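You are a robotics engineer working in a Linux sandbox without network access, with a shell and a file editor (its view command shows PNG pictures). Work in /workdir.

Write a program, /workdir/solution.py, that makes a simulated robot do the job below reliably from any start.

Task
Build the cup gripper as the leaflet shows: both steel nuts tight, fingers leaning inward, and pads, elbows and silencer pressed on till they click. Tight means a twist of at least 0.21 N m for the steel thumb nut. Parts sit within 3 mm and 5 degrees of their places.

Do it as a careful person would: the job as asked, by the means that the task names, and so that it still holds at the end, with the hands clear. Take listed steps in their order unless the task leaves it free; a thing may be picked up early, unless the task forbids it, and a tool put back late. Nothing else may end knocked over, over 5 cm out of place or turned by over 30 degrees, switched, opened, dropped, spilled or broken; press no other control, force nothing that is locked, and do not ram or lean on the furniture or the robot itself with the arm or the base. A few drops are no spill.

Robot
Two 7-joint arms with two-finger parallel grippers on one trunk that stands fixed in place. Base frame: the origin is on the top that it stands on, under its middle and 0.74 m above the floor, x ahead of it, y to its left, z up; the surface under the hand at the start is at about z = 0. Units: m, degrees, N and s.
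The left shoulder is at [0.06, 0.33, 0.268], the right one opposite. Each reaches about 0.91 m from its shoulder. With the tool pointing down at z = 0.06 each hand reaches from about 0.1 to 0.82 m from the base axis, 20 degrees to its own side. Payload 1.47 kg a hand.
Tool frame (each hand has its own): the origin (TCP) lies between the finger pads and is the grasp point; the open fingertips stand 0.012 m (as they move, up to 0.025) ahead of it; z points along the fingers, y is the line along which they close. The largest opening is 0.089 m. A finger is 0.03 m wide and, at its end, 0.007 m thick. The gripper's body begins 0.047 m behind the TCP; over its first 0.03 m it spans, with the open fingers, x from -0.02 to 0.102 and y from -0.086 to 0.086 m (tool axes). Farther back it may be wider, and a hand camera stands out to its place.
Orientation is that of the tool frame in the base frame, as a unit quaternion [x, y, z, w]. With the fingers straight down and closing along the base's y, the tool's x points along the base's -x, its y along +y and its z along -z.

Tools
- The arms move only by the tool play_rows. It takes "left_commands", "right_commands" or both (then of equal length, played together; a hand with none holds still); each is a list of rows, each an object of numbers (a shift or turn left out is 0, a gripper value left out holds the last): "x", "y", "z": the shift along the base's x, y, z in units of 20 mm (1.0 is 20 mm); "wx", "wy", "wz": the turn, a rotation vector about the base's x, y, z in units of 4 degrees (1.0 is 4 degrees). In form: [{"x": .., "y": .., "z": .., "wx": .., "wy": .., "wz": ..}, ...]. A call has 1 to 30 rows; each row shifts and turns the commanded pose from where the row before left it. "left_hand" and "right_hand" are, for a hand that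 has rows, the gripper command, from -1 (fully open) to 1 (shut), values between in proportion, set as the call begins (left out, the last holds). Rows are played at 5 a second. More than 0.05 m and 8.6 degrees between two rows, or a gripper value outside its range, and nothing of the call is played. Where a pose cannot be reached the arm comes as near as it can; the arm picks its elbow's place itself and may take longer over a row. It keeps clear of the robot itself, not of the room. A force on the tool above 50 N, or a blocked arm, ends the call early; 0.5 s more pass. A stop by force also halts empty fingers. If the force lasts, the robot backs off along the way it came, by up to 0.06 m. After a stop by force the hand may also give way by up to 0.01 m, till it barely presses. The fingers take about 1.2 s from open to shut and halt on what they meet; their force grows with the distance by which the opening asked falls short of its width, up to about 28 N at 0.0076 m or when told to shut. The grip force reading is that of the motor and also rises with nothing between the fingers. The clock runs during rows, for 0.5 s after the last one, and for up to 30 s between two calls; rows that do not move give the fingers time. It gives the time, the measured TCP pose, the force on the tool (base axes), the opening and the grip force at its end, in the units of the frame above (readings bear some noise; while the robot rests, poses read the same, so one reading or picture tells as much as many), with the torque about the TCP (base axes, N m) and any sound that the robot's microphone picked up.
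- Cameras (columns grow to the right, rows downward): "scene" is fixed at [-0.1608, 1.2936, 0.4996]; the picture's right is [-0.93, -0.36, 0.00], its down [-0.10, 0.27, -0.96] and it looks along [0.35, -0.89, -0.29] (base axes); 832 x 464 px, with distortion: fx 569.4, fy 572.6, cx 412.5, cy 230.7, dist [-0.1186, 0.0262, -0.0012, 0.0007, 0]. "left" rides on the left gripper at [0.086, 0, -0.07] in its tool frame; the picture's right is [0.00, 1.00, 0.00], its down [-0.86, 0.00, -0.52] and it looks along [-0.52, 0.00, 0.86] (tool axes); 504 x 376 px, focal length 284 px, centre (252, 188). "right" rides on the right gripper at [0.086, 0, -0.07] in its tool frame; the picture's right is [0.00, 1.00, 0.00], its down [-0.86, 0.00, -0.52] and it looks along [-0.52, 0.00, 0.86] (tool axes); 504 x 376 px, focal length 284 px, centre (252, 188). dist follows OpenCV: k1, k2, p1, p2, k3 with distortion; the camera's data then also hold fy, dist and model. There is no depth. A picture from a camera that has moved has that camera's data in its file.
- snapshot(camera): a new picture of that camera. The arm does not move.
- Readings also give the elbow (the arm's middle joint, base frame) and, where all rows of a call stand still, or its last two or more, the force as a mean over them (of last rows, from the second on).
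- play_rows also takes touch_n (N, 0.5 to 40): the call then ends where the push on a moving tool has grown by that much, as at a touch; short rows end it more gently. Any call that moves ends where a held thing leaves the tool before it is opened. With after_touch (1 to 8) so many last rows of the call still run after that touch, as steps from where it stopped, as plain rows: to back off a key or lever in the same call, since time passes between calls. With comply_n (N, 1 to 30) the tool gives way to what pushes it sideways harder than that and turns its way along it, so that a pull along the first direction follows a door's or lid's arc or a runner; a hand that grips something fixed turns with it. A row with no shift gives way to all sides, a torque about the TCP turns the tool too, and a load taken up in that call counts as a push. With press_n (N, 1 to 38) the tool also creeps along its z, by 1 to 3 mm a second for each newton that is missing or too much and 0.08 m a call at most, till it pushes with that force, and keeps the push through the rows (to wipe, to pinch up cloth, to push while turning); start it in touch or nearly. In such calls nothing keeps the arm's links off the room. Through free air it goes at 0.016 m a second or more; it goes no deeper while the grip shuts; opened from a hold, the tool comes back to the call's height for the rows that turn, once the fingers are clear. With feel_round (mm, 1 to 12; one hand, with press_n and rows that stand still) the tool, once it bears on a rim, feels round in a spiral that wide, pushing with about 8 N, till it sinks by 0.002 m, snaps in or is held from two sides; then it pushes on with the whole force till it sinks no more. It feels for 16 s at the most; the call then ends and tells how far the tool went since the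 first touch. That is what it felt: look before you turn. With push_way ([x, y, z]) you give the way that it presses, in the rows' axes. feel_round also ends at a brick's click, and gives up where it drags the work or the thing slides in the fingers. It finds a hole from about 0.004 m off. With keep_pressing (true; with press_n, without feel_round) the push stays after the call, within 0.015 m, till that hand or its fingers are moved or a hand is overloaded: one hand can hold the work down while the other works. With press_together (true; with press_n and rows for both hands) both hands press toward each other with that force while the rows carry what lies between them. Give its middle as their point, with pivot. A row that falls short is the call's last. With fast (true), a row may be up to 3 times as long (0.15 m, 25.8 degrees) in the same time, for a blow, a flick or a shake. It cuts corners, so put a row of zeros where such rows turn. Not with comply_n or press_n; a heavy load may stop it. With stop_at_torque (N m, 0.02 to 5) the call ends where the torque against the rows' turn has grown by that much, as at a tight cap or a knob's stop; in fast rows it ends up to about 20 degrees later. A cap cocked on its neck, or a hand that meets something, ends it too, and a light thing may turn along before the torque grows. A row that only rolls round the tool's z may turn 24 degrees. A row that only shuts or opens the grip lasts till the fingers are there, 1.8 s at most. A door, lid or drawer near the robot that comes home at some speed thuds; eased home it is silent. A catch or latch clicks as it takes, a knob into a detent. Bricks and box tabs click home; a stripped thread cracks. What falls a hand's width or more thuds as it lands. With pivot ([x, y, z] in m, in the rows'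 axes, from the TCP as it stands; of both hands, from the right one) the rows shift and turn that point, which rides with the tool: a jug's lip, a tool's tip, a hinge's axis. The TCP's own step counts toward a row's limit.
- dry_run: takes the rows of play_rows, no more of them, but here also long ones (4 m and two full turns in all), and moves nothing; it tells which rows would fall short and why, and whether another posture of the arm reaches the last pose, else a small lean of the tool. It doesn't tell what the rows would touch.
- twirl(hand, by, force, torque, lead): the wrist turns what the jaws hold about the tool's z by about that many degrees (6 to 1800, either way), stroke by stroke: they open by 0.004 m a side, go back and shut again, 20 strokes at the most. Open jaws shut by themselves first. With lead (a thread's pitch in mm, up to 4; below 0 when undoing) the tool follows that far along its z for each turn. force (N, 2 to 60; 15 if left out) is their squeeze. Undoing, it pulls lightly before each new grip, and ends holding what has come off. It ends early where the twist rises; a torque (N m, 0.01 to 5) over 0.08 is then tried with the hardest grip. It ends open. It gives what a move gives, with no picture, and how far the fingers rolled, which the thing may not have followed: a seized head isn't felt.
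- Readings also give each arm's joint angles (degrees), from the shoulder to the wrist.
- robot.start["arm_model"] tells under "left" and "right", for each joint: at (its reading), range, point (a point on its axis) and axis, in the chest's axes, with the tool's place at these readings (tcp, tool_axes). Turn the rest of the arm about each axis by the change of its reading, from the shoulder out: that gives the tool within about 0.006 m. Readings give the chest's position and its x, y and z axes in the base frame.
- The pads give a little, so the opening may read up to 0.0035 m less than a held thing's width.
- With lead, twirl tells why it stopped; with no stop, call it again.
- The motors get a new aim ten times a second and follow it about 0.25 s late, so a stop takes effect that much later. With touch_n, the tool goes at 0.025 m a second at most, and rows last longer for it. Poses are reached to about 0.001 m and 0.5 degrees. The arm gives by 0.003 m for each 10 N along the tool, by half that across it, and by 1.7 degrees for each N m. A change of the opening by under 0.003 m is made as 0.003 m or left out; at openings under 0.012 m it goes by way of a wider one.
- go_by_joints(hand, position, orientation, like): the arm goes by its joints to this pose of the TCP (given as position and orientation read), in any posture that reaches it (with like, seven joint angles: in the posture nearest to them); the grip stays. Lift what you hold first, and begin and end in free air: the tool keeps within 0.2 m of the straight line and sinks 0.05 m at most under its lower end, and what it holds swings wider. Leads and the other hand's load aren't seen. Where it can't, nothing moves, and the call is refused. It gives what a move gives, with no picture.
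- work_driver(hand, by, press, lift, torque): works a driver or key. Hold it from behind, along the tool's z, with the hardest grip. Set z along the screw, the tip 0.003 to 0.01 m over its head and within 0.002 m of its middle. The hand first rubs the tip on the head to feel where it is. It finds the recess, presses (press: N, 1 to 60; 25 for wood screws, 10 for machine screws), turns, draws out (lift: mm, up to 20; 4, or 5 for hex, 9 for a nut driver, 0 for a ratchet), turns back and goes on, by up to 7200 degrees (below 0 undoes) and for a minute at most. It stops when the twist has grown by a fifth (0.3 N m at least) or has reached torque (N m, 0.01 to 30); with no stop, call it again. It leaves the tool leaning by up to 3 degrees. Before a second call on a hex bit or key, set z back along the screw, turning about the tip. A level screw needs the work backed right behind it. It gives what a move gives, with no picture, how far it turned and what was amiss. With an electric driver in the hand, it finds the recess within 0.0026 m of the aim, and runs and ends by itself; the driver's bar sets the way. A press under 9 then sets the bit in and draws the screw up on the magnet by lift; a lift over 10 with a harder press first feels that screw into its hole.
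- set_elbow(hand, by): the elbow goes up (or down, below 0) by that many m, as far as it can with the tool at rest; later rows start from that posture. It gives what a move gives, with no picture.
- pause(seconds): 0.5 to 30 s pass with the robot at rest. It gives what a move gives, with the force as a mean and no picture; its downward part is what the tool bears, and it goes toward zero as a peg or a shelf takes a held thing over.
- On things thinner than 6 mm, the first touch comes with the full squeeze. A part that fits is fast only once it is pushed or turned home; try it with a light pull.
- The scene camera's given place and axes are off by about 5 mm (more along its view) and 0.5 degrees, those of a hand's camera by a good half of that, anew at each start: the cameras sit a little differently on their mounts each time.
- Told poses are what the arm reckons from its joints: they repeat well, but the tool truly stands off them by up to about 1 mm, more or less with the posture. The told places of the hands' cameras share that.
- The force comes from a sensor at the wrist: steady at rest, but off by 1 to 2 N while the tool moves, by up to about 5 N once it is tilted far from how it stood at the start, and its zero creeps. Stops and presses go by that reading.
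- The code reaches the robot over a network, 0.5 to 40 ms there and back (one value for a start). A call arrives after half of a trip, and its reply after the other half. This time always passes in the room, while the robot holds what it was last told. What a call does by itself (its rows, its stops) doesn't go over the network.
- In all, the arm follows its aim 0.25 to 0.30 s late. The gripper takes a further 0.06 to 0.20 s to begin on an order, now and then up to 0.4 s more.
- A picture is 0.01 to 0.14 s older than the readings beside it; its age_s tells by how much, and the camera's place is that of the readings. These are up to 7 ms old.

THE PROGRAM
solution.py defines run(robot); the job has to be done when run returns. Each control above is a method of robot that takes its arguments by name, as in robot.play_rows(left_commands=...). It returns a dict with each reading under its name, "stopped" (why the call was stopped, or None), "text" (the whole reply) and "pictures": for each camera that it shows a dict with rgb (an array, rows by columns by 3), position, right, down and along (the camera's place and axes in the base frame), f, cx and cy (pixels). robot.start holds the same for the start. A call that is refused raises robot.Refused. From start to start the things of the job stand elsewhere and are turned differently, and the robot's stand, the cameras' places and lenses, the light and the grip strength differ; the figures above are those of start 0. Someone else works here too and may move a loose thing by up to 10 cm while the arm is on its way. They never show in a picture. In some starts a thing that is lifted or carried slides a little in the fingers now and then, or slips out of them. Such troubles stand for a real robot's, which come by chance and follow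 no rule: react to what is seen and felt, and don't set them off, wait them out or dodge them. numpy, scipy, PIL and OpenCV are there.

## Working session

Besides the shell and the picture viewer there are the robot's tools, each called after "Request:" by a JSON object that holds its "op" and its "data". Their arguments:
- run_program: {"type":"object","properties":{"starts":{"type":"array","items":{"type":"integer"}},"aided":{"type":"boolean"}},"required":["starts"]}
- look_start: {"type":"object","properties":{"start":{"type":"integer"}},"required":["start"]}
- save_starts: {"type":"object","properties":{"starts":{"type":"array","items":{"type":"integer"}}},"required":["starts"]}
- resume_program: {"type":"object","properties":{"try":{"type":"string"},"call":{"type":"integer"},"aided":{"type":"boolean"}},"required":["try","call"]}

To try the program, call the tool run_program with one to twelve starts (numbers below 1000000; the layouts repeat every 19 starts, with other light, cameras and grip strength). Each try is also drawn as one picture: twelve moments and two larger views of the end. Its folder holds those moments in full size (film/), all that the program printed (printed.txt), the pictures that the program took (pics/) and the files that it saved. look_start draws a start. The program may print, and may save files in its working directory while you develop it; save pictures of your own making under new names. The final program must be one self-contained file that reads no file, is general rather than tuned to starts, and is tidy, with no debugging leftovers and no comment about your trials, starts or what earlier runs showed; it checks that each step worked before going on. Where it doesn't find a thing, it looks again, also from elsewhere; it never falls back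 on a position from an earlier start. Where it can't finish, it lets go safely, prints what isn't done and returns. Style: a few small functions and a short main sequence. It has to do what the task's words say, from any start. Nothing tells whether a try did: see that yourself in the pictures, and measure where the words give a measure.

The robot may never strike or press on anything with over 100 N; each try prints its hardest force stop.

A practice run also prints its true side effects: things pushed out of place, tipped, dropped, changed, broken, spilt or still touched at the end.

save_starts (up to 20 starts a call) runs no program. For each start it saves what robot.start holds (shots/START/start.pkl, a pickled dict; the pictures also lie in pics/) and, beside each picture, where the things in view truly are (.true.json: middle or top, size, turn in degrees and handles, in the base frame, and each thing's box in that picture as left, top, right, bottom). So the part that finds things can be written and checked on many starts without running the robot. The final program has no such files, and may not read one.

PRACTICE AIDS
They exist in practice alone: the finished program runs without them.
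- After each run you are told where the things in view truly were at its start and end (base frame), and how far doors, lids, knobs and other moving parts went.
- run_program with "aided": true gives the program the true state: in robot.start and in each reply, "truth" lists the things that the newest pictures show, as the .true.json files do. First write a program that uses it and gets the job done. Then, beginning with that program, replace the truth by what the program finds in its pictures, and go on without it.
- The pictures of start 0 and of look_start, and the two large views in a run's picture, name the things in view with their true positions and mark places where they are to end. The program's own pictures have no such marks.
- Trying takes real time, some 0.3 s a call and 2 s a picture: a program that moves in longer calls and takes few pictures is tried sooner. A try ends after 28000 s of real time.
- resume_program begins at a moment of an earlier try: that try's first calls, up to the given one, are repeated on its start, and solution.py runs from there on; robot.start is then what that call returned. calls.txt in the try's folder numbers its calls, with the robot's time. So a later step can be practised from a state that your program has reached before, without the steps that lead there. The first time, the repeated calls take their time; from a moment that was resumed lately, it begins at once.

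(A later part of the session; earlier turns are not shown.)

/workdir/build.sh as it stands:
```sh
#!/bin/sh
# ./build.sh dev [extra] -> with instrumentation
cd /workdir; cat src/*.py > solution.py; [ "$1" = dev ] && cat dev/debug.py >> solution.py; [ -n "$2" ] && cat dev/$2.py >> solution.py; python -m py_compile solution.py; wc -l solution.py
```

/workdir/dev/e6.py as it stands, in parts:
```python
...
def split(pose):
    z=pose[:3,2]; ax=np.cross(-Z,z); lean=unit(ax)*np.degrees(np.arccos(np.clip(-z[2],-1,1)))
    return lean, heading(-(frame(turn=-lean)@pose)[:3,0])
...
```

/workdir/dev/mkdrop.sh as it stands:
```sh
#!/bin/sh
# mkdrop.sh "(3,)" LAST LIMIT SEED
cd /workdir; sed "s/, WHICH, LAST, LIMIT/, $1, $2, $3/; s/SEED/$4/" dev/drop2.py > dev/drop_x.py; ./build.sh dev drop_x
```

```bash
cd /workdir; for s in 113 119 121 122 124; do echo "######## $s"; grep -E "move |TROUBLE|picked|confirm|left the tool|out of reach" runs/036_start$s/log.txt | sed -E 's/\| stopped.*//; s/^\[ *[0-9.]+ c/[c/; s/; the commanded.*//; s/ elbow$//; s/ +/ /g; s/ [0-9]+s [0-9]+ dry//' | cut -c1-215 | grep -B3 TROUBLE | grep -v "^--"; done
```

```text
######## 113
[c318] picked True opening 20.0 [ 24 -10 -8 155 -3 35 3]
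[c339] move elbow [165. 111.2 6.9] right stage [158. -80.5 0. ] up=True w25 pitch 55 skew 12 cost 14.0 pick [468.9 75.8 28.1 160.6 18.2 51.9] place [265.7 64.1 31. -83.4 34.8 4. ]
[c343] play_rows {} pos [271.7 115.7 120.9] F [0.2, 0.1, 0.5] open 0.0448 | right hand out of reach, approached as far as the arm can: row 11 (row 11: the arm is stretched; short by 0.016 m and 4.0 degrees)
[c343] TROUBLE in pick_up the right arm fell short of its aim
######## 119
[c170] move nut [104.6 -85.3 10.1] left FINAL w30 pitch -0 skew 0 cost 4.0 pick [417.7 -83.9 34.6 -6.6 0. 0. ] place [424. -54.5 82.8 -5.7 0.1 -0. ]
[c174] v36 confirm nut True 0.52 [-0.3 0. -0.2] [ 0. 0. -0.]
[c181] play_rows {} pos [104.3 -85.6 79.3] F [0.2, -0.3, 0.0] open 0.0 
[c181] TROUBLE in pick_up stopped in row 3 (left hand): the held thing left the tool
[c262] move nut [ 196. -132. 10.2] left FINAL w30 pitch -0 skew 0 cost 0.0 pick [481.6 -73.6 34.7 -1.4 0. 0. ] place [424.3 -54.3 83.1 -5.7 0.1 -0. ]
[c267] v56 confirm nut True 0.52 [-1.6 -1.9 -0.1] [ 0. -0. 89.5]
[c274] play_rows {} pos [ 194. -134.5 79.8] F [0.5, 0.6, 0.2] open 0.0 
[c274] TROUBLE in pick_up stopped in row 3 (left hand): the held thing left the tool
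######## 121
[c84] move jaw [ 155.6 -166.5 20.5] left FINAL w22 pitch -0 skew 0 cost 4.4 pick [503.5 -78.7 40.2 121.5 0. 0. ] place [547.1 -63.2 64.7 -26.7 0.1 -0.2]
[c89] v24 confirm jaw True 0.46 [ 0. -0.6 -0.4] [ 0. -0. 0.]
[c96] play_rows {} pos [ 158.8 -164. 85.4] F [0.1, -0.4, 0.0] open 0.0 
[c96] TROUBLE in pick_up stopped in row 3 (left hand): the held thing left the tool
[c150] move jaw [ 161.7 -163.6 20.7] left FINAL w22 pitch -0 skew 0 cost 6.3 pick [500.8 -78.1 40.4 140.3 0. 0. ] place [547.4 -63.2 64.5 -26.8 0.1 -0. ]
[c155] v43 confirm jaw True 0.47 [ 0.7 -1. -0.2] [-0. 0. -0.3]
[c162] play_rows {} pos [ 164.1 -160.6 85.4] F [-0.4, -0.2, 0.2] open 0.0 
[c162] TROUBLE in pick_up stopped in row 3 (left hand): the held thing left the tool
[c216] move jaw [ 165.1 -165.8 20.8] right FINAL w22 pitch -0 skew 0 cost 6.8 pick [198.9 57.4 40.5 3.1 0. 0. ] place [ 300. 34.8 64.5 -124.7 -0.1 -0.2]
[c221] v62 confirm jaw True 0.51 [ 0.9 -0.4 -0.6] [ 0. -0. -0.2]
[c224] play_rows {'touch_n': 5} pos [ 167.4 -162.5 58.2] F [0.0, 0.0, 0.9] open 0.036 | right hand out of reach, approached as far as the arm can: row 2 (row 2: the arm would meet the robot's body; short by 0.003 m 
[c224] TROUBLE in pick_up the right arm fell short of its aim
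[c331] move jaw [ 165.3 -165.7 20.4] right stage [221.5 100. 0. ] up=True w22 pitch -20 skew 0 cost 7.0 pick [200.6 57.4 43.7 2.9 -1. 20. ] place [460.4 69.3 43.6 -39.3 12.7 15.5]
[c336] v85 confirm jaw True 0.53 [ 0.2 -0.7 -0. ] [-0. -0.1 0.1]
[c343] play_rows {} pos [ 167.9 -161.9 89. ] F [-0.3, 0.3, 0.9] open 0.0 
[c343] TROUBLE in pick_up stopped in row 3 (right hand): the held thing left the tool
######## 122
[c212] move nut [ 73.1 -100.8 10.1] left FINAL w30 pitch -0 skew 0 cost 5.7 pick [431. -88.3 34.5 42.8 0. 0. ] place [218.3 -25.6 82.7 25.3 0.1 -0.1]
[c216] v36 confirm nut True 0.31 [ 0.4 0.1 -0.1] [-0. -0. 0.]
[c223] play_rows {} pos [ 73.2 -100.4 78.6] F [0.1, -0.3, -0.2] open 0.0 
[c223] TROUBLE in pick_up stopped in row 3 (left hand): the held thing left the tool
[c313] picked True opening 28.8 [ 57 26 -12 114 58 47 62]
[c329] move nut [ 360. -150. 10.2] right FINAL w30 pitch -0 skew 0 cost 0.1 pick [349.9 31. 34.7 -1. 0. 0. ] place [598.7 70.8 82.6 4. 0. 0. ]
[c334] v57 confirm nut True 0.44 [-0.9 -0.8 -0.2] [-0. 0. -0.]
[c340] TROUBLE in pick_up the fingers missed the nut
######## 124
[c168] move nut [ 369. -178.4 10. ] right FINAL w30 pitch -0 skew 0 cost 0.1 pick [344.1 26.1 34.4 3.4 0. 0. ] place [292. 47.5 83.1 12.6 -0. -0. ]
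[c173] v33 confirm nut True 0.39 [-0.6 -0.1 -0.2] [-0. -0. -0.]
[c180] play_rows {} pos [ 368.8 -179.2 78.9] F [-0.3, 0.3, 0.0] open 0.0 
[c180] TROUBLE in pick_up stopped in row 3 (right hand): the held thing left the tool
[c234] move nut [ 329.7 -355.9 10.1] right FINAL w30 pitch -0 skew 0 cost 0.2 pick [270.9 -5.5 34.5 -25. 0. 0. ] place [292.4 47.3 82.6 12.6 0.1 0.1]
[c238] v52 confirm nut False 0.02 [-13.8 -26.4 8.8] [-61.1 35.8 107.6]
[c238] TROUBLE in pick_up the nut is not where it was
```

```bash
cd /workdir; for f in runs/02[5-9]_*/log.txt runs/036_*/log.txt; do awk -v f=$(echo $f | sed 's/runs\///; s/_start/:/; s/\/log.txt//') '/=====/{step=$NF} /TROUBLE in/ && !/clear_hands/ {s=$0; sub(/.*TROUBLE in /,"",s); sub(/; the comm.*/,"",s); sub(/stopped in row /,"r",s); sub(/ \((left|right) hand\): the held thing left the tool/," DROP",s); out=out " | " step ": " s} END{if(out) print f, out}' $f | cut -c1-330; done; sed -n '/c329\]/,/c342\]/p' runs/036_start122/log.txt | cut -c1-200; grep -A3 "v52 confirm" runs/036_start124/log.txt | grep -o "nut([^)]*)"
```

```text
025:38  | elbow: pick_up the elbow is not where it was
026:49  | piston: pick_up the piston is not where it was
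026:51  | nut: pick_up the nut is not where it was | finger: engage r9 DROP
026:52  | cover: pick_up r3 DROP
026:53  | jaw: pick_up the left arm fell short of its aim | jaw: pick_up the left arm fell short of its aim | nut: pick_up the nut is not where it was
027:54  | nut: engage the right arm fell short of its aim | finger: pick_up the right arm fell short of its aim
027:55  | jaw: pick_up r3 DROP | jaw: pick_up the fingers missed the jaw
027:56  | elbow: pick_up the right arm fell short of its aim | elbow: pick_up the elbow is not where it was
027:58  | piston: pick_up the right arm fell short of its aim | jaw: pick_up the jaw is not where it was | pad: track_housing the housing is not where it was | pad: track_housing the housing is not where it was | pad: aim the housing is not where it was | pad: engage the housing is not where it was
027:59  | jaw: pick_up r3 DROP | finger: pick_up r3 DROP
027:60  | piston: pick_up the piston is not where it was | nut: engage r5 DROP | elbow: pick_up the left arm fell short of its aim | finger: engage r7 DROP
027:61  | jaw: set_down r9 DROP
028:64  | nut: engage r23 DROP | silencer: set_down r28 DROP | finger: engage r11 DROP | finger: engage r6 DROP
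028:92  | pad: pick_up the pad is not where it was | pad: pick_up r20 (right hand): the force on the tool passed its limit at 50 N (the readings are from after the stop) | pad: pick_up r24 (right hand): the force on the tool passed its limit at 52 N (the readings are from after the stop) | pad: pick_up r21 (left hand): the force
028:94  | jaw: engage r5 DROP | elbow: pick_up the right arm fell short of its aim
028:98  | silencer: engage r7 DROP | elbow: pick_up the left arm fell short of its aim | elbow: set_down r12 DROP | elbow: set_down r22 DROP
029:113  | cover: engage r6 DROP | cover: choose_move no arm can carry the cover | cover: choose_move no arm can carry the cover | cover: choose_move no arm can carry the cover | cover: choose_move no arm can carry the cover | cover: choose_move no arm can carry the cover | cover: choose_move no arm can carry the cover | cover: 
029:115  | piston: pick_up the fingers missed the piston
029:117  | elbow: pick_up the left arm fell short of its aim
036:113  | elbow: pick_up the right arm fell short of its aim
036:119  | nut: pick_up r3 DROP | nut: pick_up r3 DROP
036:121  | jaw: pick_up r3 DROP | jaw: pick_up r3 DROP | jaw: pick_up the right arm fell short of its aim | jaw: pick_up r3 DROP
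036:122  | nut: pick_up r3 DROP | nut: pick_up the fingers missed the nut
036:124  | nut: pick_up r3 DROP | nut: pick_up the nut is not where it was
[ 753.2 c329] move nut [ 360.  -150.    10.2] right FINAL w30 pitch -0 skew 0 cost 0.1 pick [349.9  31.   34.7  -1.    0.    0. ] place [598.7  70.8  82.6   4.    0.    0. ] 0s 2 dry
[ 763.3 c334]   v57 confirm nut True 0.44 [-0.9 -0.8 -0.2] [-0.  0. -0.]
[ 771.1 c340] TROUBLE in pick_up the fingers missed the nut
[ 865.1 c392]   v75 housing 0.59 [ 0.4 -0.2  0.6] [ 0.  0. -0.] z 0.6
[ 865.1 c392] survey wall 0.690 hous(238,135 0.59) leaf(563,24 0.90) pad(303,-54 0.66) pad(257,-192 0.67) elbo(355,292 0.67) elbo(442,276 0.56) sile(342,368 0.58) fing(167,-53 0.65) fing(292,-263 0.60
[ 865.1 c394] move nut [ 314.4 -192.    10.3] right FINAL w30 pitch -0 skew 0 cost 0.2 pick [289.5  28.5  34.7   1.   -0.    0. ] place [598.7  70.8  83.3 -26.    0.    0. ] 0s 2 dry
[ 905.2 c399]   v76 confirm nut True 0.45 [-0.1  0.2 -0.2] [-0.  0. -0.]
[ 913.8 c406]   picked True opening 28.8 [ 24 -19   5 164   3  35  -3] elbow
[ 918.5 c408]   v77 load 0.48 [ 0.   0.  -0.3] [ 0.  -0.   0.1]
[ 918.5 c408]   v77 housing 0.60 [-0.4 -0.6 -0.2] [ 0.  -0.1 -0.1] z 0.4
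[ 918.5 c408]   seat [256.8 234.6  48.4] parent 0.60
[ 924.7 c413]     play_rows {'touch_n': 4} pos [256.6 235.3  90.3] F [-0.1, -1.2, 1.0] open 0.0288 | stopped in row 5 (right hand): the force on the tool changed by as much as was asked; the commanded
[ 924.7 c413]   is_on True [-0.1  0.7  7.1]
[ 988.3 c414]     twirl  pos [256.5 234.9  86.3] F [0.2, -1.1, 0.2] M [0.17, 0.04, 0.0] open 0.0445 | fingers rolled: 900.0 / strokes: 7
[1050.9 c415]     twirl  pos [257.4 234.8  82.3] F [-0.2, -1.0, 0.7] M [0.15, -0.01, 0.01] open 0.0445 | fingers rolled: 900.0 / strokes: 7
[1088.2 c416]     twirl  pos [256.8 235.1  80.1] F [-0.4, -1.4, 0.8] M [0.21, -0.05, 0.01] open 0.0448 | fingers rolled: 356.0 / strokes: 5 / stopped: the twist at the wrist rose to the torque asked f
[1088.2 c416]   release [ 0.5  0.1 -3.1] [ 54  36  21  94 -16  53  -2] elbow
[1093.8 c421]   v78 housing 0.63 [-0.1  0.  -0.2] [-0.   0.1 -0.1] z 0.2
[1093.8 c421]   done True left nut 0.37 [-0.3 -0.2 -1.3] 
[1093.8 c421] ===== silencer
[1107.3 c426] move silencer [342.1 367.8  10. ] left stage [367.  172.4  10. ] up=False w20 pitch -20 skew 0 cost 12.7 pick [283.6   8.1  30.6 -66.3  18.3   8. ] place [346.7 -23.8  30.6 -96.2  19.9  
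[1115.0 c430]   v79 confirm silencer True 0.59 [-0.1  0.7  0.1] [-0.  -0.  -0.1]
[1123.2 c437]   picked True opening 19.8 [ 11 -11 -10 156 -24  49 -38] elbow
[1135.4 c445]     play_rows {'touch_n': 2} pos [377.2 189.9  30.7] F [0.1, -0.2, 0.2] open 0.0198 | stopped in row 2 (left hand): the force on the tool changed by as much as was asked; the commanded p
[1135.4 c445]   release [0.4 0.  0.1] [ 26   4   4 152 -41  32 -52] elbow
[1138.7 c450] move silencer [376. 188.  10.] left stage [376. 188.   0.] up=True w20 pitch -35 skew 0 cost 7.4 pick [347.6 -22.5  31.1  82.5 -34.7   4.5] place [355.6 -27.3  28.1 117.3  48.9  25.2] 2s
[1154.1 c455]   v80 confirm silencer True 0.77 [-1.6  1.   0. ] [ 0.  -0.   0.3]
[1162.8 c462]   picked True opening 19.8 [ 13   4  -8 142  39  57  36] elbow
[1177.2 c470]     play_rows {'touch_n': 2} pos [376.1 165.5  28.5] F [0.1, -0.2, 0.1] open 0.0198 | stopped in row 2 (left hand): the force on the tool changed by as much as was asked; the commanded p
[1177.2 c470]   release [ 0.1 -0.6  0.1] [ 47  32   1 118 -34  79 161] elbow
[1189.1 c478] move silencer [376. 188.  18.] right FINAL w20 pitch -0 skew 0 cost 3.1 pick [606.8  58.6  39.    1.4   0.    0. ] place [487.4  72.6  55.1 -73.   -0.   -0. ] 0s 2 dry
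[1201.6 c483]   v81 confirm silencer True 0.69 [-0.4 -1.4 -0.1] [-0.  0. -0.]
[1210.4 c490]   picked True opening 19.5 [51 35  9 93 -6 52  2] elbow
[1214.0 c492]   v82 load 0.77 [0. 0. 0.] [-0.  -0.   0.1]
[1214.0 c492]   v82 housing 0.67 [ 0.4 -0.   0.3] [-0.  -0.2  0. ] z 0.5
[1214.0 c492]   seat [206.3 135.   16.3] parent 0.67
[1220.2 c497]     play_rows {'touch_n': 4} pos [206.  135.4  55.7] F [-0.8, -1.3, 1.2] open 0.0195 | stopped in row 5 (right hand): the force on the tool changed by as much as was asked; the commanded
[1220.2 c497]   is_on True [-0.1  0.4  0.7]
[1221.5 c498]     play_rows {'press_n': 9} pos [205.9 135.6  55.6] F [-2.2, -5.7, 9.7] open 0.0195 | 
[1222.9 c499]     play_rows {'press_n': 12} pos [205.8 135.6  55.5] F [-2.5, -5.4, 12.3] open 0.0195 | 
[1224.2 c500]     play_rows {'press_n': 15} pos [205.8 135.5  55.5] F [-2.4, -5.4, 15.5] open 0.0195 | 
[1225.6 c501]     play_rows {'press_n': 17} pos [205.7 135.4  55.4] F [-2.2, -4.7, 16.5] open 0.0195 | 
[1226.9 c502]     play_rows {'press_n': 19} pos [205.7 135.1  54.2] F [-2.5, -5.9, 19.9] open 0.0195 | heard: snap
[1226.9 c502]   release [-0.3  0.3 -0.8] [ 68  19   5 125  -3  36  75] elbow
[1230.6 c506]   v83 housing 0.65 [-0.1  0.1 -0. ] [0. 0. 0.] z 0.5
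[1230.6 c506]   done True silencer 0.77 [ 0.3  0.1 -0.3] 
[1230.6 c506] ===== right elbow
[1247.4 c511] move elbow [442.  275.8   7.1] left stage [380. 188.   0.] up=True w25 pitch 55 skew 12 cost 12.5 pick [ 399.3   -6.6   28.1 -140.1  -35.3   42.2] place [358.9 -26.9  31.  -52.3  27.7  2
[1259.7 c516]   v84 confirm elbow True 0.74 [0.4 0.1 0. ] [-0.  0. -0.]
[1268.8 c523]   picked True opening 25.3 [  10   41  -21   95   31  101 -170] elbow
[1281.4 c529]     play_rows {'touch_n': 2} pos [380.4 167.1  33.9] F [0.5, -0.6, 0.1] open 0.0253 | stopped in row 2 (left hand): the force on the tool changed by as much as was asked; the commanded p
[1281.4 c529]   release [ 0.4 -0.2  2.9] [ 66  22 -27 128 -14  60 -31] elbow
[1284.7 c534] move elbow [376.  188.   14.2] left FINAL w16 pitch -0 skew 0 cost 3.1 pick [350.1 -23.9  33.   23.9   0.    0. ] place [283.5 -59.1  49.3  58.7   0.2  -0.1] 0s 2 dry
[1292.4 c538]   v85 confirm elbow True 0.59 [-2.  -0.8 28.1] [-178.5   23.5    0. ]
[1292.4 c538]   picked False opening 30.1 [ 58  -8 -35 152  -8  34  30] elbow
[1292.4 c540] move elbow [355.5 292.    7.3] left stage [375.   73.3   7.8] up=False w25 pitch -0 skew 0 cost 14.2 pick [302.9  -7.7  26.4 -21.3   0.    0. ] place [396.4 -36.7  26.2 107.5  -0.   -0. 
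[1303.8 c544]   v86 confirm elbow True 0.77 [-0.4  0.5 -0.2] [-0.  -0.  -0.1]
[1312.8 c551]   picked True opening 24.3 [ 52 -21 -49 161 -27  36  -2] elbow
[1326.2 c559]     play_rows {'touch_n': 2} pos [378.   92.9  26. ] F [0.5, -0.1, -0.1] open 0.0243 | stopped in row 2 (left hand): the force on the tool changed by as much as was asked; the commanded 
[1326.2 c559]   release [ 0.2 -0.1 -0. ] [ 62  11 -24 144  10  26 100] elbow
[1329.5 c564] move elbow [376.   88.    7.1] left stage [380.  88.   0.] up=True w25 pitch 55 skew 0 cost 8.6 pick [393.1 -35.1  28.1 -74.1 -52.9 -15. ] place [413.9 -39.4  31.  -39.9  22.4  26.9] 6s 
[1348.7 c569]   v87 confirm elbow True 0.68 [ 0.8  0.6 -0. ] [-0.   0.  -0.8]
[1357.4 c576]   picked True opening 24.3 [  35   16  -26  138   68   70 -152] elbow
[1370.4 c583]     play_rows {'touch_n': 2} pos [379.8  67.2  31.9] F [0.8, -0.1, 0.0] open 0.0243 | stopped in row 2 (left hand): the force on the tool changed by as much as was asked; the commanded p
[1370.4 c583]   release [ 0.1 -0.4  0.7] [ 74  34 -28 112  -4  68 -31] elbow
[1383.2 c591] move elbow [376.   88.   14.2] right FINAL w16 pitch -0 skew 0 cost 3.0 pick [526.4  52.6  33.  -52.6   0.    0. ] place [441.6  70.7  49.3 -71.1  -0.2  -0.1] 0s 2 dry
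[1394.1 c596]   v88 confirm elbow True 0.60 [ 0.  -1.3  0.1] [-0. -0.  1.]
[1402.9 c603]   picked True opening 16.0 [ 44  22   9 114  -6  44  55] elbow
[1405.9 c605]   v89 load 0.68 [-0.  -0.  -0.2] [ 0.  -0.  -0.4]
[1405.9 c605]   v89 housing 0.71 [0.1 0.3 0.2] [-0.  -0.1  0. ] z 0.7
[1405.9 c605]   seat [206.   87.2  16.5] parent 0.71
[1412.1 c610]     play_rows {'touch_n': 4} pos [207.2  87.2  50.8] F [-0.8, -1.0, 1.4] open 0.016 | stopped in row 5 (right hand): the force on the tool changed by as much as was asked; the commanded 
[1412.1 c610]   is_on True [0.6 0.3 1.2]
[1413.5 c611]     play_rows {'press_n': 9} pos [207.3  87.4  50.6] F [-1.7, -4.9, 9.4] open 0.016 | 
[1414.8 c612]     play_rows {'press_n': 12} pos [207.3  87.4  50.4] F [-2.3, -5.6, 13.5] open 0.016 | 
[1416.2 c613]     play_rows {'press_n': 15} pos [207.2  87.4  50.4] F [-2.3, -4.7, 14.9] open 0.016 | 
[1417.5 c614]     play_rows {'press_n': 17} pos [207.2  87.   48.6] F [-2.3, -4.1, 15.1] open 0.016 | heard: snap
[1417.5 c614]   release [ 0.7  0.2 -1. ] [ 54  13  16 135  -7  32  76] elbow
[1421.2 c618]   v90 housing 0.71 [-0.2 -0.2 -0.2] [ 0. -0. -0.] z 0.5
[1421.2 c618]   done True right elbow 0.61 [ 0.4  0.3 -0.2] yaw -0.9
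[1421.2 c618] ===== left elbow
[1421.2 c620] move elbow [374.1 188.3  14. ] right stage [464.9 321.7   7.7] up=False w16 pitch -35 skew -36 cost 56.9 pick [606.5  59.9  31.2  69.2 -32.7  12.5] place [764.2  58.1  23.8   1.9   1.8 -
[1431.9 c624]   v91 confirm elbow True 0.55 [ -2.4  -0.5 -28.3] [178.7 -21.3   0. ]
[1431.9 c624]   picked False opening 48.0 [ 60  54  20  66 -44  88 -42] elbow
[1431.9 c626] move elbow [371.6 186.6  14. ] right FINAL w16 pitch -0 skew 0 cost 4.1 pick [605.5  58.6  32.8 -57.2   0.    0. ] place [533.8  74.1  49.3 -74.5  -0.3  -0.1] 0s 2 dry
[1443.0 c631]   v92 confirm elbow True 0.64 [ 0.1 -0.1  0.2] [ 0.   0.  -0.6]
[1451.8 c638]   picked True opening 16.0 [49 36 11 93 -8 52 62] elbow
[1454.5 c640]   v93 load 0.64 [-0.  -0.1  0. ] [ 0.   0.  -1.1]
[1454.5 c640]   v93 housing 0.68 [ 0.2  0.  -0.1] [-0.   0.2 -0.1] z 0.4
[1454.5 c640]   seat [206.8 183.5  16.3] parent 0.68
[1460.7 c645]     play_rows {'touch_n': 4} pos [206.8 183.7  50.5] F [-0.9, -1.1, 1.2] open 0.016 | stopped in row 5 (right hand): the force on the tool changed by as much as was asked; the commanded 
[1460.7 c645]   is_on True [-0.   0.4  0.9]
[1462.1 c646]     play_rows {'press_n': 9} pos [206.8 183.7  50.4] F [-1.8, -5.4, 8.6] open 0.016 | 
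[1463.4 c647]     play_rows {'press_n': 12} pos [206.8 183.7  50.3] F [-1.9, -5.3, 11.5] open 0.016 | 
[1464.8 c648]     play_rows {'press_n': 15} pos [206.8 183.6  50.3] F [-1.7, -5.4, 14.1] open 0.016 | 
[1466.1 c649]     play_rows {'press_n': 17} pos [206.8 183.6  50.1] F [-2.0, -5.1, 16.9] open 0.016 | 
[1467.5 c650]     play_rows {'press_n': 19} pos [206.8 183.1  47.7] F [-1.7, -5.3, 16.7] open 0.016 | heard: snap
[1467.5 c650]   release [ 0.1 -0.  -1.9] [ 60  27  14 114 -10  40  83] elbow
[1471.2 c654]   v94 housing 0.70 [-0.3 -0.1  0. ] [0. 0. 0.] z 0.5
[1471.2 c654]   done True left elbow 0.53 [-0.  -0.1 -0.2] yaw -1.2
[1471.2 c654] ===== right finger
[1482.5 c659] move finger [ 292.3 -263.    38.1] left FINAL w22 pitch -0 skew 0 cost 0.4 pick [634.5 -69.   63.2  58.6  -0.    0. ] place [305.2 -50.  116.2 -40.5   0.   -0. ] 0s 2 dry
[1496.6 c664]   v95 confirm finger True 0.62 [ 0.6  0.5 -0.4] [-0.   0.   0.1]
[1509.2 c671]   picked True opening 22.1 [61 39 11 82 -8 59 63] elbow
[1514.2 c673]   v96 load 0.53 [ 0.  -0.  -0.4] [0.  0.  0.1]
[1514.2 c673]   v96 housing 0.57 [ 0.5  0.9 -0.3] [-0.   0.1 -0.1] z 0.2
[1514.2 c673]   seat [256.9  90.3  53. ] parent 0.34
[1520.4 c678]     play_rows {'touch_n': 4} pos [257.2  96.  117. ] F [0.2, 0.0, 0.0] open 0.0221 | stopped in row 5 (left hand): the force on the tool changed by as much as was asked; the commanded po
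[1520.4 c678]   is_on True [0.1 0.  1.2]
[1522.3 c680]   release [-0.1  0.1  0.3] [ 41 -23   9 159   5  44 -44] elbow
[1525.3 c684]   v97 housing 0.58 [-0.3  0.1 -0. ] [-0.1 -0.   0.2] z 0.1
[1525.3 c684]   done True right finger 0.52 [-0.  -0.9  1.3] yaw -0.1
[1525.3 c684] ===== left finger
[1535.4 c689] move finger [166.6 -53.1  37.9] right FINAL w22 pitch -0 skew 0 cost 0.5 pick [292.3  68.8  63.    8.6  -0.    0. ] place [542.2  68.7 117.2  21.1  -0.    0.2] 0s 2 dry
[1547.7 c694]   v98 confirm finger True 0.61 [ 0.4 -0.   0.2] [ 0.  -0.   0.4]
[1560.5 c701]   picked True opening 22.1 [ 56 -25  13 162   8  42 -15] elbow
[1565.8 c703]   v99 load 0.56 [-0.   0.  -0.7] [-0.  -0.   0.1]
[1565.8 c703]   v99 housing 0.50 [ 0.1 -0.4  0.1] [0.1 0.  0.4] z 0.2
[1565.8 c703]   seat [257.  180.4  54.4] parent 0.58
[1572.2 c708]     play_rows {'touch_n': 4} pos [257.1 175.1 117.1] F [-0.4, -0.5, 0.4] open 0.0221 | stopped in row 5 (right hand): the force on the tool changed by as much as was asked; the commanded
[1572.2 c708]   is_on True [0.2 0.4 0.3]
[1574.1 c710]   release [-0.1 -0.1  1. ] [ 58  21  12 109  -5  50 -18] elbow
[1577.4 c714]   v100 housing 0.49 [-0.4 -0.3 -0.1] [ 0.  -0.  -0.2] z 0.1
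[1577.4 c714]   done True left finger 0.66 [ 0.1 -0.1  0.2] yaw 0.4
[1577.4 c714] ===== right pad
[1577.4 c716] move pad [303.1 -54.3  12.1] right FINAL w22 pitch -0 skew 0 cost 1.0 pick [367.6  48.6  33.   -4.1   0.    0. ] place [472.8  65.5 146.3  -5.8   0.   -0. ] 0s 2 dry
[1583.0 c720]   v101 confirm pad True 0.31 [0.3 0.4 0.3] [ 0. -0.  0.]
[1591.8 c727]   picked True opening 19.8 [ 44  -3   5 149   0  35   4] elbow
[1594.8 c729]   v102 load 0.55 [ 0.   0.  -0.3] [-0.   0.   0.1]
[1594.8 c729]   v102 housing 0.54 [ 0.   0.1 -0.2] [-0.1 -0.2 -0.2] z -0.0
[1594.8 c729]   seat [256.4 101.3 112.8] parent 0.69
[1601.1 c734]     play_rows {'touch_n': 4} pos [256.  102.1 146.8] F [-0.6, -0.7, 1.1] open 0.0221 | stopped in row 7 (right hand): the force on the tool changed by as much as was asked; the commanded
[1601.1 c734]   is_on True [-0.5  0.4  1.1]
[1602.5 c735]     play_rows {'press_n': 9} pos [256.5 103.1 146.7] F [-1.4, -1.6, 8.8] open 0.0221 | 
[1603.8 c736]     play_rows {'press_n': 12} pos [256.8 103.6 146.5] F [-1.8, -2.0, 11.5] open 0.0221 | 
[1605.2 c737]     play_rows {'press_n': 15} pos [256.8 103.8 146.2] F [-2.0, -1.7, 14.6] open 0.0221 | 
[1606.5 c738]     play_rows {'press_n': 17} pos [256.9 103.9 145.2] F [-0.6, -1.7, 16.0] open 0.0221 | heard: snap
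[1608.5 c740]   release [ 0.5 -0.1  0.2] [ 51   6  15 124  -3  49   8] elbow
[1611.9 c744]   v103 housing 0.57 [-0.2  0.1  0.1] [0. 0. 0.] z 0.1
[1611.9 c744]   done True right pad 0.45 [1.1 0.3 2. ] 
[1611.9 c744] ===== left pad
[1622.9 c749] move pad [ 256.6 -192.2   12.1] left FINAL w22 pitch -0 skew 0 cost 1.3 pick [558.  -69.4  33.1  -6.1   0.    0. ] place [253.7 -39.4 145.2 -20.6   0.   -0.2] 0s 2 dry
[1635.0 c754]   v104 confirm pad True 0.40 [ 0.6 -0.5  0.3] [-0. -0.  0.]
[1643.8 c761]   picked True opening 19.8 [ 56  28  14 106  -9  47   0] elbow
[1648.7 c763]   v105 load 0.59 [ 0.  -0.  -0.7] [0.  0.  0.1]
[1648.7 c763]   v105 housing 0.59 [ 0.2  0.2 -0.2] [ 0. -0.  0.] z -0.1
[1648.7 c763]   seat [257.  169.2 112.2] parent 0.69
[1655.4 c768]     play_rows {'touch_n': 4} pos [257.2 168.9 146.9] F [0.7, -0.3, 0.2] open 0.0221 | stopped in row 7 (left hand): the force on the tool changed by as much as was asked; the commanded p
[1655.4 c768]   is_on True [ 0.4 -0.5  2.2]
[1656.8 c769]     play_rows {'press_n': 9} pos [257.7 168.4 146.7] F [-1.0, 0.5, 8.0] open 0.0221 | 
[1658.1 c770]     play_rows {'press_n': 12} pos [258.8 167.9 146.6] F [-1.5, 0.5, 11.5] open 0.0221 | 
[1659.5 c771]     play_rows {'press_n': 15} pos [258.2 167.6 145.4] F [-2.0, 0.3, 13.5] open 0.0221 | heard: snap
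[1661.4 c773]   release [ 0.3 -0.2  1.2] [ 39 -41   0 166   0  54 -20] elbow
[1665.1 c777]   v106 housing 0.63 [ 0.1  0.3 -0. ] [-0.  0.  0.] z -0.1
[1665.1 c777]   done True left pad 0.48 [ 0.9 -1.2  1.9] 
nut(365,-169 0.42)
nut(372,-321 0.45)
```

```bash
cd /workdir; cat > dev/dl.sh <<'EOF'
#!/bin/bash
# dl.sh RUN : one line per forced drop
for f in /workdir/runs/$1_*/log.txt; do echo "## $(echo $f | sed 's/.*start//; s/\/log.txt//')"; awk '/DROP /{out=""; on=1} on&&/TRUTH/{s=$0; sub(/.*TRUTH /,"",s); split(s,a," "); out=a[1]} on&&/ move /{ m=($0~/ROUGH/)?"R":($0~/FINAL/)?"F":"s"; out=out " " m} on&&/TROUBLE in (pick_up|choose_move|engage|set_down|clear_hands)/{s=$0; sub(/.*TROUBLE in [a-z_]* /,"",s); if(s~/left the tool/)s="slip"; else if(s~/met some/)s="met"; else if(s~/missed/)s="miss"; else if(s~/not where/)s="gone"; else if(s~/no arm/)s="NOARM"; else if(s~/fell short/)s="short"; else if(s~/forced/)s=""; else s=substr(s,1,50); out=out "(" s ")"} /RESULT/&&on{s=$0; sub(/.*RESULT /,"",s); print "  " s ": " out; on=0}' $f; done
EOF
chmod +x dev/dl.sh; dev/mkdrop.sh "(4,6,7,8,9,10,11,12)" 12 4 5
```

```text
1829 solution.py
```

Request:
{"op": "run_program", "data": {"starts": [38,40,41,43,45,50], "aided": true}}

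```text
start 38: the program ran to its end; ended at 4890 s after 2267 calls; force stops 0; side effects: none; picture: runs/037_start38/film.png
truly, at the start (base frame, m): wedge piston middle [0.397, 0.438, 0.024], turned -155.0 degrees; sliding jaw middle [0.162, 0.008, 0.021], turned 101.0 degrees; cup finger middle [0.395, -0.035, 0.038], turned 47.0 degrees; sliding jaw middle [0.445, -0.237, 0.021], turned 122.0 degrees; cup finger middle [0.15, 0.24, 0.038], turned 120.0 degrees; guide cover middle [0.391, 0.18, 0.006], turned 91.0 degrees; finger pad middle [0.45, -0.155, 0.013], turned -9.0 degrees; finger pad middle [0.07, -0.155, 0.013], turned 40.0 degrees; steel thumb nut middle [0.286, -0.097, 0.011], turned 131.0 degrees; air elbow middle [0.194, 0.233, 0.007], turned 171.0 degrees; steel thumb nut middle [0.354, -0.102, 0.011], turned -20.0 degrees; air elbow middle [0.483, 0.407, 0.007], turned -142.0 degrees; air silencer middle [0.308, 0.433, 0.01], turned -114.0 degrees; gripper leaflet middle [0.592, 0.116, 0.133], turned -89.0 degrees; gripper housing middle [0.288, 0.185, 0.032], turned -90.0 degrees; cavity half middle [0.342, 0.587, 0.044], turned -90.0 degrees
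truly, at the end (base frame, m): wedge piston middle [0.307, 0.185, 0.03], turned 116.0 degrees; sliding jaw middle [0.306, 0.225, 0.045], turned 90.0 degrees; cup finger middle [0.307, 0.227, 0.092], turned 91.0 degrees; sliding jaw middle [0.307, 0.146, 0.045], turned -90.0 degrees; cup finger middle [0.307, 0.143, 0.092], turned -90.0 degrees; guide cover middle [0.306, 0.185, 0.042], turned 90.0 degrees; finger pad middle [0.303, 0.214, 0.137], turned -162.0 degrees; finger pad middle [0.307, 0.152, 0.125], turned 102.0 degrees; steel thumb nut middle [0.307, 0.085, 0.058], turned 145.0 degrees; air elbow middle [0.253, 0.137, 0.03], turned -90.0 degrees; steel thumb nut middle [0.306, 0.285, 0.058], turned 59.0 degrees; air elbow middle [0.252, 0.233, 0.03], turned -90.0 degrees; air silencer middle [0.414, 0.271, 0.018], turned 82.0 degrees; cavity half middle [0.342, 0.587, 0.044], turned -90.0 degrees; cavity half middle [0.342, 0.662, 0.044], turned 90.0 degrees; cavity half middle [0.437, 0.587, 0.044], turned -90.0 degrees
right nut: forced drop
left nut: stopped in row 24 (right hand): the held thing left the tool; the commanded pose is now the measured one
silencer: forced drop
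silencer: the silencer is not where it was
silencer: stopped in row 10 (left hand): the held thing left the tool; the commanded pose is now the measured one
silencer: the silencer is not where it was
silencer: stopped in row 30 (left hand): the held thing left the tool; the commanded pose is now the measured one
right elbow: forced drop
right elbow: the elbow is not where it was
right elbow: the elbow is not where it was
right elbow: the elbow is not where it was
left elbow: the fingers missed the elbow
left elbow: forced drop
right finger: forced drop
left finger: forced drop
left finger: stopped in row 9 (right hand): the held thing left the tool; the commanded pose is now the measured one
right pad: forced drop
left pad: forced drop
The gripper is built.

start 40: the program ran to its end; ended at 3435 s after 1678 calls; force stops 0; side effects: none; picture: runs/037_start40/film.png
truly, at the start (base frame, m): wedge piston middle [0.317, -0.025, 0.024], turned 110.0 degrees; sliding jaw middle [0.32, -0.76, 0.021], turned -14.0 degrees; cup finger middle [0.44, -0.57, 0.038], turned 93.0 degrees; sliding jaw middle [0.103, -0.55, 0.021], turned -139.0 degrees; cup finger middle [0.243, -0.573, 0.038], turned 72.0 degrees; guide cover middle [0.406, -0.255, 0.006], turned -80.0 degrees; finger pad middle [0.138, -0.671, 0.013], turned -157.0 degrees; finger pad middle [0.376, -0.626, 0.013], turned 67.0 degrees; steel thumb nut middle [0.189, -0.289, 0.011], turned -146.0 degrees; steel thumb nut middle [0.13, -0.479, 0.011], turned 18.0 degrees; air elbow middle [0.456, -0.085, 0.007], turned -97.0 degrees; air silencer middle [0.183, -0.132, 0.01], turned 100.0 degrees; cavity half middle [0.437, 0.087, 0.044], turned -90.0 degrees; cavity half middle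 [0.342, 0.087, 0.044], turned -90.0 degrees; cavity half middle [0.437, 0.162, 0.044], turned 90.0 degrees; locating ring middle [0.242, 0.09, 0.007], turned -90.0 degrees
truly, at the end (base frame, m): cup finger middle [0.307, -0.273, 0.092], turned 90.0 degrees; sliding jaw middle [0.307, -0.356, 0.045], turned -90.0 degrees; cup finger middle [0.307, -0.358, 0.092], turned -90.0 degrees; guide cover middle [0.307, -0.316, 0.042], turned -90.0 degrees; finger pad middle [0.307, -0.349, 0.125], turned -93.0 degrees; finger pad middle [0.307, -0.282, 0.125], turned 165.0 degrees; steel thumb nut middle [0.308, -0.215, 0.058], turned 104.0 degrees; air elbow middle [0.253, -0.267, 0.03], turned -90.0 degrees; steel thumb nut middle [0.307, -0.415, 0.058], turned -24.0 degrees; air elbow middle [0.253, -0.363, 0.03], turned -90.0 degrees; air silencer middle [0.257, -0.315, 0.034], turned -13.0 degrees; core pin middle [0.407, 0.375, 0.072], turned -90.0 degrees; core pin middle [0.407, 0.325, 0.072], turned -90.0 degrees; mould base middle [0.282, 0.35, 0.082], turned -90.0 degrees; gripper leaflet middle [0.591, -0.451, 0.133], turned -92.0 degrees; core holder middle [0.407, 0.35, 0.012], turned -90.0 degrees
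right nut: stopped in row 10 (right hand): the held thing left the tool; the commanded pose is now the measured one
right nut: stopped in row 6 (right hand): the held thing left the tool; the commanded pose is now the measured one
silencer: the silencer is not where it was
silencer: forced drop
right elbow: stopped in row 15 (left hand): the held thing left the tool; the commanded pose is now the measured one
right elbow: forced drop
right elbow: the right arm fell short of its aim
left elbow: forced drop
right finger: forced drop
left finger: forced drop
right pad: forced drop
left pad: forced drop
The gripper is built.

start 41: the program ran to its end; ended at 712 s after 337 calls; force stops 0; side effects: none; picture: runs/037_start41/film.png
truly, at the start (base frame, m): wedge piston middle [0.274, 0.233, 0.024], turned 55.0 degrees; sliding jaw middle [0.152, -0.221, 0.021], turned 142.0 degrees; cup finger middle [0.272, -0.173, 0.038], turned -81.0 degrees; sliding jaw middle [0.263, -0.278, 0.021], turned 62.0 degrees; cup finger middle [0.411, -0.276, 0.038], turned -118.0 degrees; guide cover middle [0.384, 0.021, 0.006], turned 97.0 degrees; finger pad middle [0.164, -0.117, 0.013], turned -85.0 degrees; finger pad middle [0.157, -0.04, 0.013], turned -145.0 degrees; steel thumb nut middle [0.398, -0.173, 0.011], turned 113.0 degrees; air elbow middle [0.163, 0.226, 0.007], turned -72.0 degrees; steel thumb nut middle [0.168, -0.342, 0.011], turned -105.0 degrees; air elbow middle [0.155, 0.113, 0.007], turned -35.0 degrees; air silencer middle [0.39, 0.258, 0.01], turned 51.0 degrees; gripper leaflet middle [0.563, -0.131, 0.133], turned -88.0 degrees; cavity half middle [0.387, 0.437, 0.044], turned -90.0 degrees; cavity half middle [0.387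, 0.512, 0.044], turned 90.0 degrees
truly, at the end (base frame, m): wedge piston middle [0.355, 0.414, 0.012], turned -53.0 degrees; sliding jaw middle [0.152, -0.221, 0.021], turned 142.0 degrees; cup finger middle [0.272, -0.173, 0.038], turned -81.0 degrees; sliding jaw middle [0.263, -0.278, 0.021], turned 62.0 degrees; cup finger middle [0.411, -0.276, 0.038], turned -118.0 degrees; guide cover middle [0.384, 0.021, 0.006], turned 97.0 degrees; finger pad middle [0.164, -0.117, 0.013], turned -85.0 degrees; finger pad middle [0.157, -0.04, 0.013], turned -145.0 degrees; steel thumb nut middle [0.398, -0.173, 0.011], turned 113.0 degrees; air elbow middle [0.163, 0.226, 0.007], turned -72.0 degrees; steel thumb nut middle [0.168, -0.342, 0.011], turned -105.0 degrees; air elbow middle [0.155, 0.113, 0.007], turned -35.0 degrees; air silencer middle [0.287, 0.299, 0.01], turned -22.0 degrees; core pin middle [0.357, 0.675, 0.072], turned -90.0 degrees; guide bush middle [0.357, 0.625, 0.05], turned -90.0 degrees; core pin middle [0.357, 0.725, 0.072], turned -90.0 degrees
piston: stopped in row 6 (right hand): the held thing left the tool; the commanded pose is now the measured one
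piston: stopped in row 3 (right hand): the held thing left the tool; the commanded pose is now the measured one
piston: stopped in row 15 (left hand): the held thing left the tool; the commanded pose is now the measured one
Not done: piston, right jaw, left jaw, cover, right nut, left nut, silencer, right elbow, left elbow, right finger, left finger, right pad, left pad

start 43: the program ran to its end; ended at 3808 s after 1795 calls; force stops 0; side effects: none; picture: runs/037_start43/film.png
truly, at the start (base frame, m): wedge piston middle [0.254, 0.405, 0.024], turned -176.0 degrees; sliding jaw middle [0.268, -0.069, 0.021], turned 158.0 degrees; cup finger middle [0.169, 0.137, 0.038], turned 82.0 degrees; sliding jaw middle [0.381, 0.051, 0.021], turned -95.0 degrees; cup finger middle [0.1, 0.099, 0.038], turned 29.0 degrees; guide cover middle [0.454, 0.042, 0.006], turned 87.0 degrees; finger pad middle [0.26, -0.228, 0.013], turned -103.0 degrees; finger pad middle [0.333, -0.13, 0.013], turned 123.0 degrees; steel thumb nut middle [0.105, -0.085, 0.011], turned 144.0 degrees; air elbow middle [0.226, 0.331, 0.007], turned 106.0 degrees; steel thumb nut middle [0.142, -0.199, 0.011], turned -176.0 degrees; air elbow middle [0.27, 0.257, 0.007], turned 72.0 degrees; air silencer middle [0.307, 0.345, 0.01], turned 110.0 degrees; cavity half middle [0.342, 0.487, 0.044], turned -90.0 degrees; cavity half middle [0.342, 0.562, 0.044], turned 90.0 degrees; cavity half middle [0.437, 0.487, 0.044], turned -90.0 degrees
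truly, at the end (base frame, m): wedge piston middle [0.307, 0.085, 0.03], turned 64.0 degrees; sliding jaw middle [0.306, 0.126, 0.045], turned 89.0 degrees; cup finger middle [0.307, 0.128, 0.092], turned 90.0 degrees; sliding jaw middle [0.306, 0.044, 0.045], turned -90.0 degrees; cup finger middle [0.306, 0.041, 0.092], turned -90.0 degrees; guide cover middle [0.306, 0.086, 0.042], turned 89.0 degrees; finger pad middle [0.307, 0.12, 0.125], turned -178.0 degrees; finger pad middle [0.306, 0.049, 0.125], turned 153.0 degrees; steel thumb nut middle [0.307, 0.185, 0.058], turned 98.0 degrees; air elbow middle [0.248, 0.227, 0.007], turned 29.0 degrees; steel thumb nut middle [0.305, -0.015, 0.058], turned 142.0 degrees; air elbow middle [0.252, 0.038, 0.03], turned -91.0 degrees; air silencer middle [0.256, 0.086, 0.034], turned 144.0 degrees; cavity half middle [0.342, 0.562, 0.044], turned 90.0 degrees; guide bush middle [0.407, 0.675, 0.05], turned -90.0 degrees; core pin middle [0.407, 0.725, 0.072], turned -90.0 degrees
right nut: forced drop
silencer: forced drop
right elbow: forced drop
left elbow: forced drop
left elbow: the elbow is not where it was
left elbow: the elbow is not where it was
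left elbow: the elbow is not where it was
left elbow: the elbow is not where it was
right finger: forced drop
right finger: stopped in row 4 (right hand): the held thing left the tool; the commanded pose is now the measured one
left finger: forced drop
right pad: forced drop
left pad: forced drop
left pad: stopped in row 6 (right hand): the held thing left the tool; the commanded pose is now the measured one
The gripper is built.

start 45: the program ran to its end; ended at 4676 s after 2191 calls; force stops 0; side effects: none; picture: runs/037_start45/film.png
truly, at the start (base frame, m): wedge piston middle [0.255, 0.111, 0.024], turned -114.0 degrees; sliding jaw middle [0.156, -0.166, 0.021], turned 43.0 degrees; cup finger middle [0.337, -0.364, 0.038], turned 2.0 degrees; sliding jaw middle [0.179, -0.29, 0.021], turned 2.0 degrees; cup finger middle [0.277, -0.32, 0.038], turned -17.0 degrees; guide cover middle [0.426, -0.151, 0.006], turned -89.0 degrees; finger pad middle [0.246, -0.266, 0.013], turned -80.0 degrees; finger pad middle [0.226, -0.432, 0.013], turned -5.0 degrees; steel thumb nut middle [0.442, -0.418, 0.011], turned 92.0 degrees; air elbow middle [0.406, 0.094, 0.007], turned -168.0 degrees; steel thumb nut middle [0.306, -0.457, 0.011], turned 52.0 degrees; air elbow middle [0.193, -0.014, 0.007], turned -161.0 degrees; air silencer middle [0.132, 0.189, 0.01], turned -126.0 degrees; gripper leaflet middle [0.614, -0.143, 0.133], turned -87.0 degrees; gripper housing middle [0.288, -0.115, 0.032], turned -90.0 degrees; cavity half middle [0.342, 0.287, 0.044], turned -90.0 degrees
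truly, at the end (base frame, m): wedge piston middle [0.307, -0.115, 0.03], turned 45.0 degrees; sliding jaw middle [0.307, -0.155, 0.045], turned -90.0 degrees; cup finger middle [0.307, -0.072, 0.092], turned 91.0 degrees; sliding jaw middle [0.307, -0.075, 0.045], turned 90.0 degrees; cup finger middle [0.307, -0.157, 0.092], turned -90.0 degrees; guide cover middle [0.307, -0.115, 0.042], turned -90.0 degrees; finger pad middle [0.307, -0.081, 0.125], turned 136.0 degrees; finger pad middle [0.307, -0.149, 0.125], turned 52.0 degrees; steel thumb nut middle [0.307, -0.015, 0.058], turned 157.0 degrees; air elbow middle [0.253, -0.163, 0.03], turned -90.0 degrees; steel thumb nut middle [0.307, -0.215, 0.058], turned -45.0 degrees; air elbow middle [0.253, -0.067, 0.03], turned -90.0 degrees; air silencer middle [0.26, -0.015, 0.01], turned -166.0 degrees; core pin middle [0.407, 0.575, 0.072], turned -90.0 degrees; core pin middle [0.407, 0.525, 0.072], turned -90.0 degrees; mould base middle [0.282, 0.55, 0.082], turned -90.0 degrees
piston: stopped in row 5 (right hand): the held thing left the tool; the commanded pose is now the measured one
cover: the cover is not where it was
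right nut: forced drop
silencer: stopped in row 12 (left hand): the held thing left the tool; the commanded pose is now the measured one
silencer: forced drop
silencer: no arm can carry the silencer
silencer: no arm can carry the silencer
silencer: no arm can carry the silencer
silencer: no arm can carry the silencer
right elbow: stopped in row 22 (right hand): the held thing left the tool; the commanded pose is now the measured one
right elbow: forced drop
left elbow: forced drop
right finger: forced drop
left finger: forced drop
right pad: forced drop
right pad: the pad is not where it was
left pad: stopped in row 23 (right hand): the held thing left the tool; the commanded pose is now the measured one
left pad: forced drop
The gripper is built.

start 50: the program ran to its end; ended at 3219 s after 1498 calls; force stops 0; side effects: none; picture: runs/037_start50/film.png
truly, at the start (base frame, m): wedge piston middle [0.428, 0.289, 0.024], turned 176.0 degrees; sliding jaw middle [0.14, -0.077, 0.021], turned 54.0 degrees; cup finger middle [0.372, 0.111, 0.038], turned -153.0 degrees; sliding jaw middle [0.274, -0.227, 0.021], turned 14.0 degrees; cup finger middle [0.187, -0.227, 0.038], turned 87.0 degrees; guide cover middle [0.387, -0.145, 0.006], turned -87.0 degrees; finger pad middle [0.573, -0.355, 0.013], turned -98.0 degrees; finger pad middle [0.297, -0.441, 0.013], turned -135.0 degrees; steel thumb nut middle [0.362, -0.34, 0.011], turned 20.0 degrees; air elbow middle [0.133, 0.017, 0.007], turned -130.0 degrees; steel thumb nut middle [0.47, -0.089, 0.011], turned 49.0 degrees; air elbow middle [0.412, 0.022, 0.007], turned 49.0 degrees; air silencer middle [0.125, 0.161, 0.01], turned 29.0 degrees; gripper leaflet middle [0.611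, -0.054, 0.133], turned -90.0 degrees; gripper housing middle [0.288, -0.015, 0.032], turned -90.0 degrees; cavity half middle [0.342, 0.387, 0.044], turned -90.0 degrees
truly, at the end (base frame, m): wedge piston middle [0.307, -0.015, 0.03], turned 176.0 degrees; sliding jaw middle [0.307, 0.025, 0.045], turned 91.0 degrees; cup finger middle [0.307, 0.027, 0.092], turned 91.0 degrees; sliding jaw middle [0.307, -0.056, 0.045], turned -90.0 degrees; cup finger middle [0.307, -0.058, 0.092], turned -90.0 degrees; guide cover middle [0.307, -0.016, 0.042], turned -90.0 degrees; finger pad middle [0.305, 0.02, 0.136], turned -35.0 degrees; finger pad middle [0.307, -0.05, 0.125], turned -135.0 degrees; steel thumb nut middle [0.307, -0.115, 0.058], turned 45.0 degrees; air elbow middle [0.253, 0.033, 0.03], turned -89.0 degrees; steel thumb nut middle [0.307, 0.085, 0.058], turned -147.0 degrees; air elbow middle [0.253, -0.063, 0.03], turned -90.0 degrees; air silencer middle [0.257, -0.015, 0.034], turned -13.0 degrees; core pin middle [0.407, 0.625, 0.072], turned -90.0 degrees; core pin middle [0.407, 0.675, 0.072], turned -90.0 degrees; guide bush middle [0.407, 0.575, 0.05], turned -90.0 degrees
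right nut: forced drop
silencer: forced drop
right elbow: forced drop
left elbow: forced drop
right finger: forced drop
left finger: forced drop
right pad: forced drop
left pad: forced drop
The gripper is built.
```

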